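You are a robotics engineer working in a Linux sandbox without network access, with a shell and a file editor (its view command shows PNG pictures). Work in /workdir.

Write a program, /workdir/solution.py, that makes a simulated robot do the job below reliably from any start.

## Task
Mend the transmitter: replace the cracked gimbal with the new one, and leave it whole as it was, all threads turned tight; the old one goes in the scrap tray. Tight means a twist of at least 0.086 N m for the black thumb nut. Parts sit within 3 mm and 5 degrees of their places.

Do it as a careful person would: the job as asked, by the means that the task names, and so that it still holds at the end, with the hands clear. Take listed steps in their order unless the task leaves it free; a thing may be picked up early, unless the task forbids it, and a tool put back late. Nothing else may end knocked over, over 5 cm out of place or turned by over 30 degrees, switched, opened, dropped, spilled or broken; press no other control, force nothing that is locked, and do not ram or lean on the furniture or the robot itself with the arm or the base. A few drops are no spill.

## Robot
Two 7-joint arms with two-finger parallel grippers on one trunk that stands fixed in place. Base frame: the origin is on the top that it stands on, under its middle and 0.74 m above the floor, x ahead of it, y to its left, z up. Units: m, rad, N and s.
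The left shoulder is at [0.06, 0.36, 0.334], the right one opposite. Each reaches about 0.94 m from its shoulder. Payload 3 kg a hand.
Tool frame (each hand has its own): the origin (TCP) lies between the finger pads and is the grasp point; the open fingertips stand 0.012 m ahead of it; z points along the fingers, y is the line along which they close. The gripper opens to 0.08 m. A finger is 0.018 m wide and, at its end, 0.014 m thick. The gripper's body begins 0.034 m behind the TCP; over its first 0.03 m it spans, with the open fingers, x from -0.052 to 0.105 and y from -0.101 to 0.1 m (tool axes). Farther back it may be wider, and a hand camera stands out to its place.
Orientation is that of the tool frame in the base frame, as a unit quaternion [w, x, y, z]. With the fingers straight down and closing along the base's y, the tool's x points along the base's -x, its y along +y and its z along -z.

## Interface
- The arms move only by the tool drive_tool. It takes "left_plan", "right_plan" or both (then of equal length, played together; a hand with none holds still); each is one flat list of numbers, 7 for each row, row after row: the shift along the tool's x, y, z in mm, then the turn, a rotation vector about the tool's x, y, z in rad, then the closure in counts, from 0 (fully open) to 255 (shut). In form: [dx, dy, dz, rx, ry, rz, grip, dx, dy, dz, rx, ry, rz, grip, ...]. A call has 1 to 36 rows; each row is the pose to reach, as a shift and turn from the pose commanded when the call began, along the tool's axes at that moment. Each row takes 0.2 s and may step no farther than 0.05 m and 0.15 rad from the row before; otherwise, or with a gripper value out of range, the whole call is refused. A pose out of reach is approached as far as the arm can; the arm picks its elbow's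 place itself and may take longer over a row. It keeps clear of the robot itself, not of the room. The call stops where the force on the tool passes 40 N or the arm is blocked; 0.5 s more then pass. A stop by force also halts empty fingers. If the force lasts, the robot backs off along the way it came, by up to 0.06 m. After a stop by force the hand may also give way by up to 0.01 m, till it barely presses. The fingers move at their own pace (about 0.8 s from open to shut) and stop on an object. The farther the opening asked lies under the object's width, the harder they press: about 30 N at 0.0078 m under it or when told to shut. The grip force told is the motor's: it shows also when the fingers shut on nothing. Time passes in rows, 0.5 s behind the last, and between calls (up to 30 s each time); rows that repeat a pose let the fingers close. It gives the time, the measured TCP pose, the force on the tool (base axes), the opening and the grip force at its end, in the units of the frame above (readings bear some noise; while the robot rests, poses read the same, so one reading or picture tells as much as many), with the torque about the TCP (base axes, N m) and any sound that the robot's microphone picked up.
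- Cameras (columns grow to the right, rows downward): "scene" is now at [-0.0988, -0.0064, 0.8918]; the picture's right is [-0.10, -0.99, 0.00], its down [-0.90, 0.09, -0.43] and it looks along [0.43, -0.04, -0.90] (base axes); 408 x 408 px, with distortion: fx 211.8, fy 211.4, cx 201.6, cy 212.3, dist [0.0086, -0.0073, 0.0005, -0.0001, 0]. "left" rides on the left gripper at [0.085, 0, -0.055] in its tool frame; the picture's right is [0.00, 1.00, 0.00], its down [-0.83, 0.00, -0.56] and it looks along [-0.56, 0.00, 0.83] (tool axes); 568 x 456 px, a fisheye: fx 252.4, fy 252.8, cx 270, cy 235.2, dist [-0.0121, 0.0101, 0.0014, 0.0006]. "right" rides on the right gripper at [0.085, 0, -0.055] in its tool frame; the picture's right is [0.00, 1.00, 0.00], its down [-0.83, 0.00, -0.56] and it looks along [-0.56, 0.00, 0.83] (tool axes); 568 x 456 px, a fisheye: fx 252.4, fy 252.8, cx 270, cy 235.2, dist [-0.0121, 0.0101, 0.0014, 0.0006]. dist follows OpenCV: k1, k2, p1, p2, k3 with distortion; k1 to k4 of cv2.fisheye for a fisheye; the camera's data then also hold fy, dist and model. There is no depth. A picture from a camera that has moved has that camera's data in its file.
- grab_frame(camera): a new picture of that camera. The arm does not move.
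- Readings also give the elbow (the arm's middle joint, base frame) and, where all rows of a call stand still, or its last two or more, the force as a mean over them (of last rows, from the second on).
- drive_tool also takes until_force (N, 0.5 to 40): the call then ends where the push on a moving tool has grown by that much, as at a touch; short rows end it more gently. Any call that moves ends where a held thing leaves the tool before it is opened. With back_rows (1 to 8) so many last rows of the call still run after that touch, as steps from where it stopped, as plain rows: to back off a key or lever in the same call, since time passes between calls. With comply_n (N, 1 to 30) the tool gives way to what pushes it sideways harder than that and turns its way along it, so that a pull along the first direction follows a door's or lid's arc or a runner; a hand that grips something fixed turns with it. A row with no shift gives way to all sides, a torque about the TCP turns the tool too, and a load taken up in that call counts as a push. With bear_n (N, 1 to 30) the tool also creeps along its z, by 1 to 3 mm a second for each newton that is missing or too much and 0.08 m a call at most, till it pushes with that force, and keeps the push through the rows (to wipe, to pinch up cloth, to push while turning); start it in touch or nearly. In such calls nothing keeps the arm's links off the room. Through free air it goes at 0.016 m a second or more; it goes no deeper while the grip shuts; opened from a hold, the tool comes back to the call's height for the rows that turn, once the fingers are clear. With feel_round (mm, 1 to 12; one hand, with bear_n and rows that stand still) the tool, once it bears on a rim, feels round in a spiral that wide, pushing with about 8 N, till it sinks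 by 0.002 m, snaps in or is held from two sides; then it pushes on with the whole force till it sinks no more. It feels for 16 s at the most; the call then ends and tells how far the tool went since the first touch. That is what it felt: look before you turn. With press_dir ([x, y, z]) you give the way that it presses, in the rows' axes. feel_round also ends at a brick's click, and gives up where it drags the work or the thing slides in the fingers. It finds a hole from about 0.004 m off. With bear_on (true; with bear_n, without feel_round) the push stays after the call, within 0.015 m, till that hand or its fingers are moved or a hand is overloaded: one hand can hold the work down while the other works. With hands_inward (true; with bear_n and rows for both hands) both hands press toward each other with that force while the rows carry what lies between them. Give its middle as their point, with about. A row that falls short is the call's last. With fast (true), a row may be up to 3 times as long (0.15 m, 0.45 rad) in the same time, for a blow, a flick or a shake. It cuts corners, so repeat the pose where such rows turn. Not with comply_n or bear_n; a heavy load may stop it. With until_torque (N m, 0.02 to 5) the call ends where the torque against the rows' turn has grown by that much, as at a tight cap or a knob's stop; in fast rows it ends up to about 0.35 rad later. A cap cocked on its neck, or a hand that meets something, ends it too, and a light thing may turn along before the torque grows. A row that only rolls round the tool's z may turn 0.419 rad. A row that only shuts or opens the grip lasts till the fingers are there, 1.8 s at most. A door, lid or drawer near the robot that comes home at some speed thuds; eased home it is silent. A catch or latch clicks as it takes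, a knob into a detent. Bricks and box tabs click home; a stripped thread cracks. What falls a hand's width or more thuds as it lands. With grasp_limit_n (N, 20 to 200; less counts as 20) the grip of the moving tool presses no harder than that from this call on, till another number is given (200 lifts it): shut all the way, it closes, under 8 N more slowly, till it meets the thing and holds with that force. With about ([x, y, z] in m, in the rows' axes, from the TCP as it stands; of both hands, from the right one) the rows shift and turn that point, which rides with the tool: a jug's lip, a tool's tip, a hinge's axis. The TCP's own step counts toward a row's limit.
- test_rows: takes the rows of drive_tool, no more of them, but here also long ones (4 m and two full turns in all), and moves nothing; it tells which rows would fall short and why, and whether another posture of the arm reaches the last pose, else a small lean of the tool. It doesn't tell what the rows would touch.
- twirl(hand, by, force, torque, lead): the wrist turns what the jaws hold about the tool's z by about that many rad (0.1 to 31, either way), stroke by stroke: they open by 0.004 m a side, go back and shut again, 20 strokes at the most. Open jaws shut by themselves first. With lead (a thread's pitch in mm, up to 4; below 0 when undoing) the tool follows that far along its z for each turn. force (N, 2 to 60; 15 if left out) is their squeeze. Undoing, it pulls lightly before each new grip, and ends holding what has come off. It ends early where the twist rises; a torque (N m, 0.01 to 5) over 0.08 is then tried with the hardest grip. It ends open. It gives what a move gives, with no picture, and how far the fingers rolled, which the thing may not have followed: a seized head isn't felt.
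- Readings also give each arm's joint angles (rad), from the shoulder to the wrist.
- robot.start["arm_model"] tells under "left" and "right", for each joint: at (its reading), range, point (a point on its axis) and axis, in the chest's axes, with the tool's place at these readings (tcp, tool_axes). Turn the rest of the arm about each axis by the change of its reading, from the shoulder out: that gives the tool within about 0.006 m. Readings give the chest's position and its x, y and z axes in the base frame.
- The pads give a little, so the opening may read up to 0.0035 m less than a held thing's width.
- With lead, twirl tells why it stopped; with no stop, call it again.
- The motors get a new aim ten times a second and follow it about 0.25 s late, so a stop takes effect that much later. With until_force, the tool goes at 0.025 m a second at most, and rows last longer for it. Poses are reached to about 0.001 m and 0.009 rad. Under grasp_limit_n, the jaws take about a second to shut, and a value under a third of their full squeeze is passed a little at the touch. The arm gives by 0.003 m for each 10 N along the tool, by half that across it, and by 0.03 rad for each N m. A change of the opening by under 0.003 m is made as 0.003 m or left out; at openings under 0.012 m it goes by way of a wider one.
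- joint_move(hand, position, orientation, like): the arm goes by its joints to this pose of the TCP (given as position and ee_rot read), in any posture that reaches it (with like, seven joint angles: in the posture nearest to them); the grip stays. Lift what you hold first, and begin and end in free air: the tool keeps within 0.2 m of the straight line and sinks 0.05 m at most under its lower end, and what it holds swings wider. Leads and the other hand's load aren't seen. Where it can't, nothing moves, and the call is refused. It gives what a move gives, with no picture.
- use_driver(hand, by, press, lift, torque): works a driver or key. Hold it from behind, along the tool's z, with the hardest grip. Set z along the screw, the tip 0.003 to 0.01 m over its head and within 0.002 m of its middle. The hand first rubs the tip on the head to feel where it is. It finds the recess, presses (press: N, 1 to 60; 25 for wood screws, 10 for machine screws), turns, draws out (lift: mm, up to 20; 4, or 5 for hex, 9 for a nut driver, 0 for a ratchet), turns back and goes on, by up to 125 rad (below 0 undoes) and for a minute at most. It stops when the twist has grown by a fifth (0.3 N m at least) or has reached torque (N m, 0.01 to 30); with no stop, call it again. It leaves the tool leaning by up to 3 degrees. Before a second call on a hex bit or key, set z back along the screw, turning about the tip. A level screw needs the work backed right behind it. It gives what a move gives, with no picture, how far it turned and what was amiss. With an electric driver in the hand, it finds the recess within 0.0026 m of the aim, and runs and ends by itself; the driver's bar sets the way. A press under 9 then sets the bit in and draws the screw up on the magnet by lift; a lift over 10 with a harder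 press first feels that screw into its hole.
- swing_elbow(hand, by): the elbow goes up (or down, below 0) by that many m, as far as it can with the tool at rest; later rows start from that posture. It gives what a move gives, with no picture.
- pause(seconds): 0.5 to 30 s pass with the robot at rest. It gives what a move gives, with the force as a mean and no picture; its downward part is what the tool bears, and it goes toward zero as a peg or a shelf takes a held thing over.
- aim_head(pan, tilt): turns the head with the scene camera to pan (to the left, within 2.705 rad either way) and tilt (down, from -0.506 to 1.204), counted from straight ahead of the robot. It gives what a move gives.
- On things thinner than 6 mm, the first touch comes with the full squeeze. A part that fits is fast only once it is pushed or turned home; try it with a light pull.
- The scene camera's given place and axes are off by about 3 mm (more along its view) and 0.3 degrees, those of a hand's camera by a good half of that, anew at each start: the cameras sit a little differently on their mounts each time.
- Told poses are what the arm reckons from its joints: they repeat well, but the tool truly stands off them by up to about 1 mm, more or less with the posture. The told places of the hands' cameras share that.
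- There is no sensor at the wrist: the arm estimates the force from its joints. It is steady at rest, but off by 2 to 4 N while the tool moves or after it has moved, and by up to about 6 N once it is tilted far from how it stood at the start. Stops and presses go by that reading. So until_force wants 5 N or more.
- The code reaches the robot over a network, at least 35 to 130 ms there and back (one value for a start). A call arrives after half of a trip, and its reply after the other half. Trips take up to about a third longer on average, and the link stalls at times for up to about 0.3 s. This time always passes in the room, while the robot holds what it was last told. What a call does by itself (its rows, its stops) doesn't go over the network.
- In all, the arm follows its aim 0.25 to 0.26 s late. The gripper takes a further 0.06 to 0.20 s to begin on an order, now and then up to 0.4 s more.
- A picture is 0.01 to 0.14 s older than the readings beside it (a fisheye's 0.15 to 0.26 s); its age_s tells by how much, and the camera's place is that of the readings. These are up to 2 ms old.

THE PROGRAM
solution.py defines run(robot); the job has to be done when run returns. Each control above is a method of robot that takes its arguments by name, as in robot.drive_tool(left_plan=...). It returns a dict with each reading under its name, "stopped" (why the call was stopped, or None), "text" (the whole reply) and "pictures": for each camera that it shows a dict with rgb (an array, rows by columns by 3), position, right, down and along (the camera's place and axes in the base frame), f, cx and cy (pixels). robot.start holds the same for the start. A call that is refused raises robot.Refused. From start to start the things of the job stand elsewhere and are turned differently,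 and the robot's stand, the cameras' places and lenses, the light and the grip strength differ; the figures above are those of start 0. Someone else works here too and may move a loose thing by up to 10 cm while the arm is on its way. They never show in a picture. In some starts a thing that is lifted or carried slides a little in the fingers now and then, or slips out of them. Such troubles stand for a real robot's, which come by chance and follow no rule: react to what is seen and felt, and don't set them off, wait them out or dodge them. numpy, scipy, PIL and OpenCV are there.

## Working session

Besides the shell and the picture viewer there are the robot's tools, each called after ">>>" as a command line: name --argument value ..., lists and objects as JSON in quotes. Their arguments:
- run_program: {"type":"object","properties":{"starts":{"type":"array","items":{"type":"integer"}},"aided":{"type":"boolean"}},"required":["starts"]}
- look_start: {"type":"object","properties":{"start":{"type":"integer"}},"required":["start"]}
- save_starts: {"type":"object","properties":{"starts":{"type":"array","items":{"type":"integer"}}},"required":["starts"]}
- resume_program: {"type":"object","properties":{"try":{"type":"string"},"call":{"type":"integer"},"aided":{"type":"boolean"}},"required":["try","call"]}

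Start 0 reads:
t: 0.0
left_position: [0.5468, 0.2112, 0.2925]
left_ee_rot: [-0.001, -0.001, 1.0, 0.001]
left_contact_force: [0.0, 0.0, 0.0]
left_ft_torque: [0.0, 0.0, 0.0]
left_finger_gap: 0.08
left_grip_force: 0.0
left_joint angles: [0.216, -0.068, 0.08, 2.257, 0.005, 0.955, 0.293]
left_elbow: [0.117, 0.3411, 0.655]
right_position: [0.6257, -0.2781, 0.2639]
right_ee_rot: [0.0, 0.0, 1.0, 0.0]
right_contact_force: [0.0, 0.0, 0.0]
right_ft_torque: [0.0, 0.0, 0.0]
right_finger_gap: 0.08
right_grip_force: 0.2
right_joint angles: [0.099, 0.143, 0.045, 2.072, -0.009, 0.929, 0.148]
right_elbow: [0.1859, -0.3442, 0.635]
chest position: [0.0, 0.0001, 0.3339]
chest axes: [[1.0, 0.0004, 0.0], [-0.0004, 1.0, 0.0], [0.0, 0.0, 1.0]]
head pan, tilt: [-0.103, 1.122]
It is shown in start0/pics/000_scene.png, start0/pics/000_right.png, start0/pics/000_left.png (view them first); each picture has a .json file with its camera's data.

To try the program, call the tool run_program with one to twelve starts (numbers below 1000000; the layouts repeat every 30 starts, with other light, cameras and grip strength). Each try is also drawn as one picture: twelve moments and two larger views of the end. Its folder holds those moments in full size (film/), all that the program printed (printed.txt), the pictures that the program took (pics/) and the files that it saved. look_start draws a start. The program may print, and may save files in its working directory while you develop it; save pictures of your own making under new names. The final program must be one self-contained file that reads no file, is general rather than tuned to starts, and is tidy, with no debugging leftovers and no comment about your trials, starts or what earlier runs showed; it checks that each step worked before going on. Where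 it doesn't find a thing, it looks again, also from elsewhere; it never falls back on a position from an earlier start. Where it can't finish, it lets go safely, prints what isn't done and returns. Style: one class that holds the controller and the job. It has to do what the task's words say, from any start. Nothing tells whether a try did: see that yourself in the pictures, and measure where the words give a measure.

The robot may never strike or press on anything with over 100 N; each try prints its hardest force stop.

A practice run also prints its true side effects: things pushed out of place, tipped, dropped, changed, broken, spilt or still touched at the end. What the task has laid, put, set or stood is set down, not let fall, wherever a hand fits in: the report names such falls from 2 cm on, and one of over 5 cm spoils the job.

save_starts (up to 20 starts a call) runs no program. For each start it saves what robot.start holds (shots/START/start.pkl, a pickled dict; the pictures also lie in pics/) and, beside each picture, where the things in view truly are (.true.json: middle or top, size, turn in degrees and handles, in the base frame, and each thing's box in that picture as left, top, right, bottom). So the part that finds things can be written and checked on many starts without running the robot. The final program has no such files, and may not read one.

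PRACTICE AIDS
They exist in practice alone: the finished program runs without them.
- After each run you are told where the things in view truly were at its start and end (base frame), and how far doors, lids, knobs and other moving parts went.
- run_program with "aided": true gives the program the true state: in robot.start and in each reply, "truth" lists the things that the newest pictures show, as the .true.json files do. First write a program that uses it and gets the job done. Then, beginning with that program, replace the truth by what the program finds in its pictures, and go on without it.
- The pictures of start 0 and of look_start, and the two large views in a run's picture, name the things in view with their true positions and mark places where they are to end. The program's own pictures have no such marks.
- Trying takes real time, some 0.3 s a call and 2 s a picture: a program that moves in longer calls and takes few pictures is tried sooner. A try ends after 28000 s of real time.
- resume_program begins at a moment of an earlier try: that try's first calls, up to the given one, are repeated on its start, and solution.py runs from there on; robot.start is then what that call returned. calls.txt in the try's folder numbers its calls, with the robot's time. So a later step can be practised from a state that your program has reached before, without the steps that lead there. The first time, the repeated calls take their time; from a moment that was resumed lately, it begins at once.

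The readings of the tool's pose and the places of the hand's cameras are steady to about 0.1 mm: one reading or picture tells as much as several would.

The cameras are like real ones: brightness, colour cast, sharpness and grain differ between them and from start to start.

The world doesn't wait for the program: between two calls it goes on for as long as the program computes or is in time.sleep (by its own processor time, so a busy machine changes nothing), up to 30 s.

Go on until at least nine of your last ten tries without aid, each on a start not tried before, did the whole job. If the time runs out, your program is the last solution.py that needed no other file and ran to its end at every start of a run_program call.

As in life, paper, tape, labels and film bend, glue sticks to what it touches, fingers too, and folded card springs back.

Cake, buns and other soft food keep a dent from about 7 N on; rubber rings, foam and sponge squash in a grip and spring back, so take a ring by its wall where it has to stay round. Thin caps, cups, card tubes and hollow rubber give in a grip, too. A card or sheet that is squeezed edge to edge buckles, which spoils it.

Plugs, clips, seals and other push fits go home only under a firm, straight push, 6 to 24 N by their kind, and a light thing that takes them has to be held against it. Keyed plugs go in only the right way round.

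```bash
cd /workdir; ls -laR . | head -60; cat start0/pics/*.json; nproc; free -g; python -c "import cv2, scipy, numpy; print(cv2.__version__, scipy.__version__, numpy.__version__)"
```

```text
.:
total 16
drwxr-xr-x  4 agent agent 4096 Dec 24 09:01 .
drwxr-xr-x 22 root  root  4096 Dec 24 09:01 ..
drwxr-xr-x  2 agent agent 4096 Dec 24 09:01 pics
drwxr-xr-x  3 agent agent 4096 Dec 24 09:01 start0

./pics:
total 8
drwxr-xr-x 2 agent agent 4096 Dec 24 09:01 .
drwxr-xr-x 4 agent agent 4096 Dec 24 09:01 ..

./start0:
total 12
drwxr-xr-x 3 agent agent 4096 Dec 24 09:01 .
drwxr-xr-x 4 agent agent 4096 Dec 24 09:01 ..
drwxr-xr-x 2 agent agent 4096 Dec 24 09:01 pics

./start0/pics:
total 944
drwxr-xr-x 2 agent agent   4096 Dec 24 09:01 .
drwxr-xr-x 3 agent agent   4096 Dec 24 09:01 ..
-rw-r--r-- 1 agent agent    271 Jan  1  1970 000_left.json
-rw-r--r-- 1 agent agent 382248 Jan  1  1970 000_left.png
-rw-r--r-- 1 agent agent    273 Jan  1  1970 000_right.json
-rw-r--r-- 1 agent agent 326067 Jan  1  1970 000_right.png
-rw-r--r-- 1 agent agent    279 Jan  1  1970 000_scene.json
-rw-r--r-- 1 agent agent 231659 Jan  1  1970 000_scene.png
{"position": [0.4621, 0.2116, 0.3468], "right": [-0.0035, 1.0, 0.0004], "down": [0.8283, 0.0026, 0.5602], "along": [0.5602, 0.0024, -0.8283], "f": 252.4, "cx": 270.0, "cy": 235.2, "fy": 252.8, "dist": [-0.0121, 0.0101, 0.0014, 0.0006], "model": "fisheye", "age_s": 0.242}{"position": [0.5416, -0.2783, 0.3191], "right": [-0.0023, 1.0, -0.0007], "down": [0.8272, 0.0022, 0.5619], "along": [0.5619, 0.0007, -0.8272], "f": 252.4, "cx": 270.0, "cy": 235.2, "fy": 252.8, "dist": [-0.0121, 0.0101, 0.0014, 0.0006], "model": "fisheye", "age_s": 0.162}{"position": [-0.0988, -0.0064, 0.8918], "right": [-0.1022, -0.9948, 0.0], "down": [-0.8963, 0.0921, -0.4338], "along":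 [0.4315, -0.0443, -0.901], "f": 211.8, "cx": 201.6, "cy": 212.3, "fy": 211.4, "dist": [0.0086, -0.0073, 0.0005, -0.0001, 0], "model": "radial", "age_s": 0.023}2
               total        used        free      shared  buff/cache   available
Mem:               3           0           3           0           0           3
Swap:              0           0           0
4.12.0 1.16.1 2.3.5
```

View /workdir/start0/pics/000_scene.png

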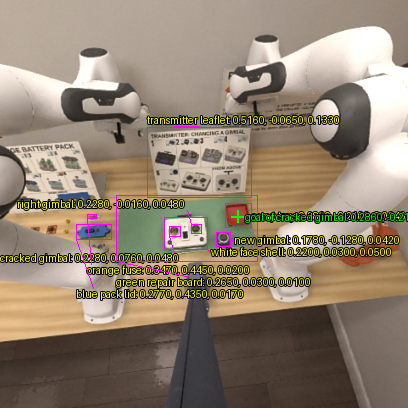

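View /workdir/start0/pics/000_right.png

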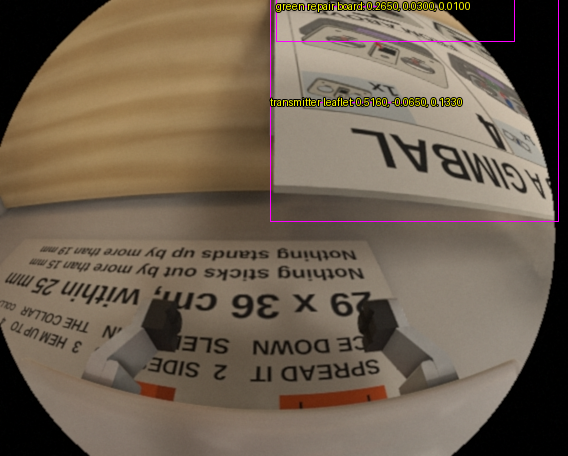

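View /workdir/start0/pics/000_left.png

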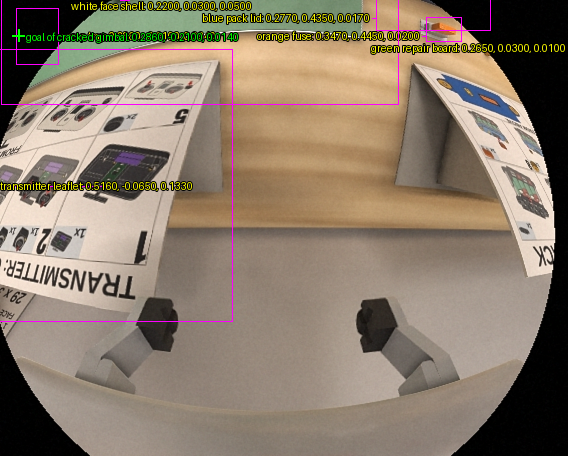

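>>> save_starts --starts '[0,1,2,3,4,5,6,7,8,9,10,11,12,13,14,15,16,17,18,19]'

```text
shots/0: start.pkl, pics/000_scene.true.json, pics/000_right.true.json, pics/000_left.true.json
shots/1: start.pkl, pics/000_scene.true.json, pics/000_right.true.json, pics/000_left.true.json
shots/2: start.pkl, pics/000_scene.true.json, pics/000_right.true.json, pics/000_left.true.json
shots/3: start.pkl, pics/000_scene.true.json, pics/000_right.true.json, pics/000_left.true.json
shots/4: start.pkl, pics/000_scene.true.json, pics/000_right.true.json, pics/000_left.true.json
shots/5: start.pkl, pics/000_scene.true.json, pics/000_right.true.json, pics/000_left.true.json
shots/6: start.pkl, pics/000_scene.true.json, pics/000_right.true.json, pics/000_left.true.json
shots/7: start.pkl, pics/000_scene.true.json, pics/000_right.true.json, pics/000_left.true.json
shots/8: start.pkl, pics/000_scene.true.json, pics/000_right.true.json, pics/000_left.true.json
shots/9: start.pkl, pics/000_scene.true.json, pics/000_right.true.json, pics/000_left.true.json
shots/10: start.pkl, pics/000_scene.true.json, pics/000_right.true.json, pics/000_left.true.json
shots/11: start.pkl, pics/000_scene.true.json, pics/000_right.true.json, pics/000_left.true.json
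shots/12: start.pkl, pics/000_scene.true.json, pics/000_right.true.json, pics/000_left.true.json
shots/13: start.pkl, pics/000_scene.true.json, pics/000_right.true.json, pics/000_left.true.json
shots/14: start.pkl, pics/000_scene.true.json, pics/000_right.true.json, pics/000_left.true.json
shots/15: start.pkl, pics/000_scene.true.json, pics/000_right.true.json, pics/000_left.true.json
shots/16: start.pkl, pics/000_scene.true.json, pics/000_right.true.json, pics/000_left.true.json
shots/17: start.pkl, pics/000_scene.true.json, pics/000_right.true.json, pics/000_left.true.json
shots/18: start.pkl, pics/000_scene.true.json, pics/000_right.true.json, pics/000_left.true.json
shots/19: start.pkl, pics/000_scene.true.json, pics/000_right.true.json, pics/000_left.true.json
```

>>> look_start --start 1

```text
t: 0.0
left_position: [0.5319, 0.1748, 0.2724]
left_ee_rot: [0.0, 0.0, 1.0, 0.0]
left_contact_force: [0.0, 0.0, 0.0]
left_ft_torque: [0.0, 0.0, 0.0]
left_finger_gap: 0.0799
left_grip_force: 0.0
left_joint angles: [0.265, -0.049, 0.108, 2.29, 0.007, 0.901, 0.37]
left_elbow: [0.1219, 0.3339, 0.6543]
right_position: [0.4951, -0.3555, 0.3318]
right_ee_rot: [-0.001, 0.0, 1.0, 0.0]
right_contact_force: [0.0, 0.0, 0.0]
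right_ft_torque: [0.0, 0.0, 0.0]
right_finger_gap: 0.0799
right_grip_force: 0.1
right_joint angles: [0.012, -0.335, -0.002, 2.431, 0.0, 1.049, 0.01]
right_elbow: [0.034, -0.3601, 0.66]
chest position: [0.0001, 0.0, 0.3341]
chest axes: [[1.0, 0.0004, 0.0], [-0.0004, 1.0, 0.0], [0.0, 0.0, 1.0]]
pictures: runs/002_start1/pics/000_scene.png, runs/002_start1/pics/000_right.png, runs/002_start1/pics/000_left.png
```

```bash
cd /workdir; ls -R shots/0; python -c "
import json
for k in (0,1):
  for t in json.load(open(f'shots/{k}/pics/000_scene.true.json')).items() if isinstance(json.load(open(f'shots/{k}/pics/000_scene.true.json')),dict) else json.load(open(f'shots/{k}/pics/000_scene.true.json')): print(t)
import pickle
s=pickle.load(open('shots/0/start.pkl','rb'))
for k,v in s.items():
  if k!='pictures': print(k,':',v)
print({k:{a:b for a,b in v.items() if a!='rgb'} for k,v in s['pictures'].items()})
"
```

```text
shots/0:
pics
start.pkl

shots/0/pics:
000_left.json
000_left.png
000_left.true.json
000_right.json
000_right.png
000_right.true.json
000_scene.json
000_scene.png
000_scene.true.json
('time_s', 0.0)
('things', [{'name': 'new gimbal', 'centre': [0.178, -0.128, 0.042], 'size': [0.05, 0.05, 0.063], 'yaw': -90.0, 'tilt': 0, 'foot_top_z': [0.01, 0.073], 'box': [216, 232, 230, 246]}, {'name': 'right gimbal', 'centre': [0.228, -0.016, 0.048], 'size': [0.05, 0.05, 0.063], 'yaw': -90.0, 'tilt': 0, 'foot_top_z': [0.016, 0.079], 'box': [191, 224, 201, 233]}, {'name': 'white face shell', 'centre': [0.22, 0.03, 0.05], 'size': [0.172, 0.126, 0.031], 'yaw': -90.0, 'tilt': 0, 'foot_top_z': [0.034, 0.065], 'box': [164, 217, 207, 249]}, {'name': 'cracked gimbal', 'centre': [0.228, 0.076, 0.048], 'size': [0.05, 0.05, 0.063], 'yaw': -90.0, 'tilt': 0, 'foot_top_z': [0.016, 0.079], 'box':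 [169, 226, 180, 236]}, {'name': 'scrap tray', 'top': [0.286, -0.21, 0.014], 'size': [0.09, 0.09], 'yaw': 90.0}, {'name': 'transmitter leaflet', 'centre': [0.516, -0.065, 0.133], 'size': [0.42, 0.193, 0.265], 'yaw': -92.0, 'tilt': 0, 'foot_top_z': [0.0, 0.265], 'box': [147, 127, 251, 197]}, {'name': 'orange fuse', 'centre': [0.347, 0.445, 0.02], 'size': [0.029, 0.009, 0.033], 'yaw': -90.0, 'tilt': 0, 'foot_top_z': [0.003, 0.036], 'box': [87, 214, 96, 218]}, {'name': 'scrap tray', 'centre': [0.286, -0.21, 0.024], 'size': [0.1, 0.1, 0.028], 'yaw': -90.0, 'tilt': 0, 'foot_top_z': [0.01, 0.038], 'box': [225, 203, 251, 227]}, {'name': 'green repair board', 'centre': [0.265, 0.03, 0.01], 'size': [0.6, 0.25, 0.02], 'yaw': -90.0, 'tilt': 0, 'foot_top_z': [0.0, 0.02], 'box': [116, 195, 257, 261]}, {'name': 'blue pack lid', 'centre': [0.277, 0.435, 0.017], 'size': [0.142, 0.053, 0.034], 'yaw': -90.0, 'tilt': 0, 'foot_top_z': [0.0, 0.034], 'box': [76, 224, 111, 239]}])
('time_s', 0.0)
('things', [{'name': 'new gimbal', 'centre': [0.155, -0.186, 0.042], 'size': [0.05, 0.05, 0.063], 'yaw': -133.0, 'tilt': 0, 'foot_top_z': [0.01, 0.073], 'box': [236, 252, 258, 277]}, {'name': 'right gimbal', 'centre': [0.228, -0.016, 0.048], 'size': [0.05, 0.05, 0.063], 'yaw': -90.0, 'tilt': 0, 'foot_top_z': [0.016, 0.079], 'box': [164, 270, 184, 287]}, {'name': 'white face shell', 'centre': [0.22, 0.03, 0.05], 'size': [0.172, 0.126, 0.031], 'yaw': -90.0, 'tilt': 0, 'foot_top_z': [0.034, 0.065], 'box': [115, 258, 205, 336]}, {'name': 'black thumb nut', 'centre': [0.176, 0.096, 0.058], 'size': [0.017, 0.017, 0.012], 'yaw': -90.0, 'tilt': 0, 'foot_top_z': [0.052, 0.064], 'box': [143, 316, 153, 326]}, {'name': 'black thumb nut', 'centre': [0.176, -0.036, 0.058], 'size': [0.017, 0.017, 0.012], 'yaw': -90.0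, 'tilt': 0, 'foot_top_z': [0.052, 0.064], 'box': [191, 281, 199, 290]}, {'name': 'cracked gimbal', 'centre': [0.228, 0.076, 0.048], 'size': [0.05, 0.05, 0.063], 'yaw': -90.0, 'tilt': 0, 'foot_top_z': [0.016, 0.079], 'box': [131, 293, 152, 310]}, {'name': 'scrap tray', 'top': [0.286, -0.21, 0.014], 'size': [0.09, 0.09], 'yaw': 90.0}, {'name': 'transmitter leaflet', 'centre': [0.517, 0.033, 0.133], 'size': [0.42, 0.193, 0.265], 'yaw': -87.0, 'tilt': 0, 'foot_top_z': [0.0, 0.265], 'box': [-12, 113, 175, 302]}, {'name': 'scrap tray', 'centre': [0.286, -0.21, 0.024], 'size': [0.1, 0.1, 0.028], 'yaw': -90.0, 'tilt': 0, 'foot_top_z': [0.01, 0.038], 'box': [192, 211, 243, 253]}, {'name': 'green repair board', 'centre': [0.265, 0.03, 0.01], 'size': [0.6, 0.25, 0.02], 'yaw': -90.0, 'tilt': 0, 'foot_top_z': [0.0, 0.02], 'box': [23, 205, 273, 386]}, {'name': 'orange fuse', 'centre': [0.347, 0.445, 0.02], 'size': [0.029, 0.009, 0.033], 'yaw': -90.0, 'tilt': 0, 'foot_top_z': [0.003, 0.036]}, {'name': 'transmitter lower shell', 'centre': [0.234, 0.03, 0.036], 'size': [0.172, 0.154, 0.051], 'yaw': -90.0, 'tilt': 0, 'foot_top_z': [0.01, 0.061], 'box': [116, 267, 205, 341]}, {'name': 'blue pack lid', 'centre': [0.277, 0.435, 0.017], 'size': [0.142, 0.053, 0.034], 'yaw': -90.0, 'tilt': 0, 'foot_top_z': [0.0, 0.034]}])
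stopped : None
text : t: 0.0
left_position: [0.5468, 0.2112, 0.2925]
left_ee_rot: [-0.001, -0.001, 1.0, 0.001]
left_contact_force: [0.0, 0.0, 0.0]
left_ft_torque: [0.0, 0.0, 0.0]
left_finger_gap: 0.08
left_grip_force: 0.0
left_joint angles: [0.216, -0.068, 0.08, 2.257, 0.005, 0.955, 0.293]
left_elbow: [0.117, 0.3411, 0.655]
right_position: [0.6257, -0.2781, 0.2639]
right_ee_rot: [0.0, 0.0, 1.0, 0.0]
right_contact_force: [0.0, 0.0, 0.0]
right_ft_torque: [0.0, 0.0, 0.0]
right_finger_gap: 0.08
right_grip_force: 0.2
right_joint angles: [0.099, 0.143, 0.045, 2.072, -0.009, 0.929, 0.148]
right_elbow: [0.1859, -0.3442, 0.635]
chest position: [0.0, 0.0001, 0.3339]
chest axes: [[1.0, 0.0004, 0.0], [-0.0004, 1.0, 0.0], [0.0, 0.0, 1.0]]
head pan, tilt: [-0.103, 1.122]
t : 0.0
left_position : [0.5468, 0.2112, 0.2925]
left_ee_rot : [-0.001, -0.001, 1.0, 0.001]
left_contact_force : [0.0, 0.0, 0.0]
left_ft_torque : [0.0, 0.0, 0.0]
left_finger_gap : 0.08
left_grip_force : 0.0
left_joint angles : [0.216, -0.068, 0.08, 2.257, 0.005, 0.955, 0.293]
left_elbow : [0.117, 0.3411, 0.655]
right_position : [0.6257, -0.2781, 0.2639]
right_ee_rot : [0.0, 0.0, 1.0, 0.0]
right_contact_force : [0.0, 0.0, 0.0]
right_ft_torque : [0.0, 0.0, 0.0]
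right_finger_gap : 0.08
right_grip_force : 0.2
right_joint angles : [0.099, 0.143, 0.045, 2.072, -0.009, 0.929, 0.148]
right_elbow : [0.1859, -0.3442, 0.635]
chest position : [0.0, 0.0001, 0.3339]
chest axes : [[1.0, 0.0004, 0.0], [-0.0004, 1.0, 0.0], [0.0, 0.0, 1.0]]
head pan, tilt : [-0.103, 1.122]
arm_model : {'left': {'at': [0.21642, -0.06877, 0.07976, 2.25741, 0.00576, 0.95504, 0.29409], 'range': [[-2.86234, 2.86234], [-1.72788, 1.72788], [-2.86234, 2.86234], [0.10472, 3.03687], [-2.86234, 2.86234], [-0.57596, 3.12414], [-3.64774, 2.07694]], 'point': [[0.06, 0.36, 0.0], [0.06, 0.36, 0.0], [0.0388, 0.3647, 0.3153], [0.1175, 0.3406, 0.3209], [0.4628, 0.2362, 0.1657], [0.4628, 0.2362, 0.1657], [0.5469, 0.2109, 0.0585]], 'axis': [[0.0, 0.0, -1.0], [0.2148, 0.9767, 0.0], [0.0671, -0.0148, -0.9976], [0.2917, 0.9565, 0.0055], [-0.7805, 0.2347, 0.5794], [0.2885, 0.9575, 0.0007], [0.002, -0.0013, 1.0]], 'slides': [False, False, False, False, False, False, False], 'tcp': [0.5467, 0.2111, -0.0415], 'tool_axes': [[-1.0, -0.0014, 0.002], [-0.0014, 1.0, 0.0013], [-0.002, 0.0013, -1.0]]}, 'right': {'at': [0.10018, 0.14277, 0.04451, 2.07136, -0.0082, 0.92782, 0.1487], 'range': [[-2.86234, 2.86234], [-1.72788, 1.72788], [-2.86234, 2.86234], [0.10472, 3.03687], [-2.86234, 2.86234], [-0.57596, 3.12414], [-3.64774, 2.07694]], 'point': [[0.06, -0.36, 0.0], [0.06, -0.36, 0.0], [0.1047, -0.3555, 0.3128], [0.1855, -0.3437, 0.3011], [0.5384, -0.2914, 0.1368], [0.5384, -0.2914, 0.1368], [0.6255, -0.2783, 0.0298]], 'axis': [[0.0, 0.0, 1.0], [-0.1, 0.995, 0.0], [0.1416, 0.0142, 0.9898], [-0.1437, 0.9896, 0.0063], [0.7914, 0.1188, -0.5997], [-0.1486, 0.9889, -0.0002], [-0.0001, -0.0002, -1.0]], 'slides': [False, False, False, False, False, False, False], 'tcp': [0.6254, -0.2783, -0.0702], 'tool_axes':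 [[-1.0, -0.0004, 0.0001], [-0.0004, 1.0, -0.0002], [-0.0001, -0.0002, -1.0]]}}
{'scene': {'position': array([-0.0988, -0.0064,  0.8918]), 'right': array([-0.1022, -0.9948,  0.    ]), 'down': array([-0.8963,  0.0921, -0.4338]), 'along': array([ 0.4315, -0.0443, -0.901 ]), 'f': 211.8, 'cx': 201.6, 'cy': 212.3, 'fy': 211.4, 'dist': array([ 0.0086, -0.0073,  0.0005, -0.0001,  0.    ]), 'model': 'radial', 'age_s': 0.023}, 'right': {'position': array([ 0.5416, -0.2783,  0.3191]), 'right': array([-2.3e-03,  1.0e+00, -7.0e-04]), 'down': array([0.8272, 0.0022, 0.5619]), 'along': array([ 5.619e-01,  7.000e-04, -8.272e-01]), 'f': 252.4, 'cx': 270.0, 'cy': 235.2, 'fy': 252.8, 'dist': array([-0.0121,  0.0101,  0.0014,  0.0006]), 'model': 'fisheye', 'age_s': 0.162}, 'left': {'position': array([0.4621, 0.2116, 0.3468]), 'right': array([-3.5e-03,  1.0e+00,  4.0e-04]), 'down': array([0.8283, 0.0026, 0.5602]), 'along': array([ 0.5602,  0.0024, -0.8283]), 'f': 252.4, 'cx': 270.0, 'cy': 235.2, 'fy': 252.8, 'dist': array([-0.0121,  0.0101,  0.0014,  0.0006]), 'model': 'fisheye', 'age_s': 0.242}}
```

View /workdir/runs/002_start1/pics/000_scene.png

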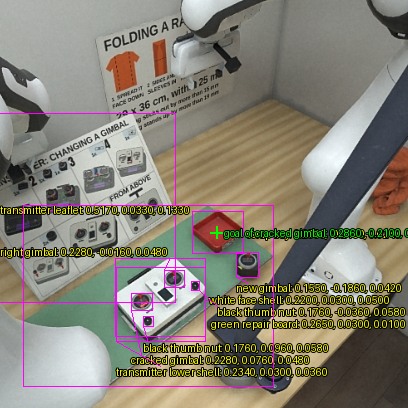

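>>> save_starts --starts '[20,21,22,23,24,25,26,27,28,29]'

```text
shots/20: start.pkl, pics/000_scene.true.json, pics/000_right.true.json, pics/000_left.true.json
shots/21: start.pkl, pics/000_scene.true.json, pics/000_right.true.json, pics/000_left.true.json
shots/22: start.pkl, pics/000_scene.true.json, pics/000_right.true.json, pics/000_left.true.json
shots/23: start.pkl, pics/000_scene.true.json, pics/000_right.true.json, pics/000_left.true.json
shots/24: start.pkl, pics/000_scene.true.json, pics/000_right.true.json, pics/000_left.true.json
shots/25: start.pkl, pics/000_scene.true.json, pics/000_right.true.json, pics/000_left.true.json
shots/26: start.pkl, pics/000_scene.true.json, pics/000_right.true.json, pics/000_left.true.json
shots/27: start.pkl, pics/000_scene.true.json, pics/000_right.true.json, pics/000_left.true.json
shots/28: start.pkl, pics/000_scene.true.json, pics/000_right.true.json, pics/000_left.true.json
shots/29: start.pkl, pics/000_scene.true.json, pics/000_right.true.json, pics/000_left.true.json
```

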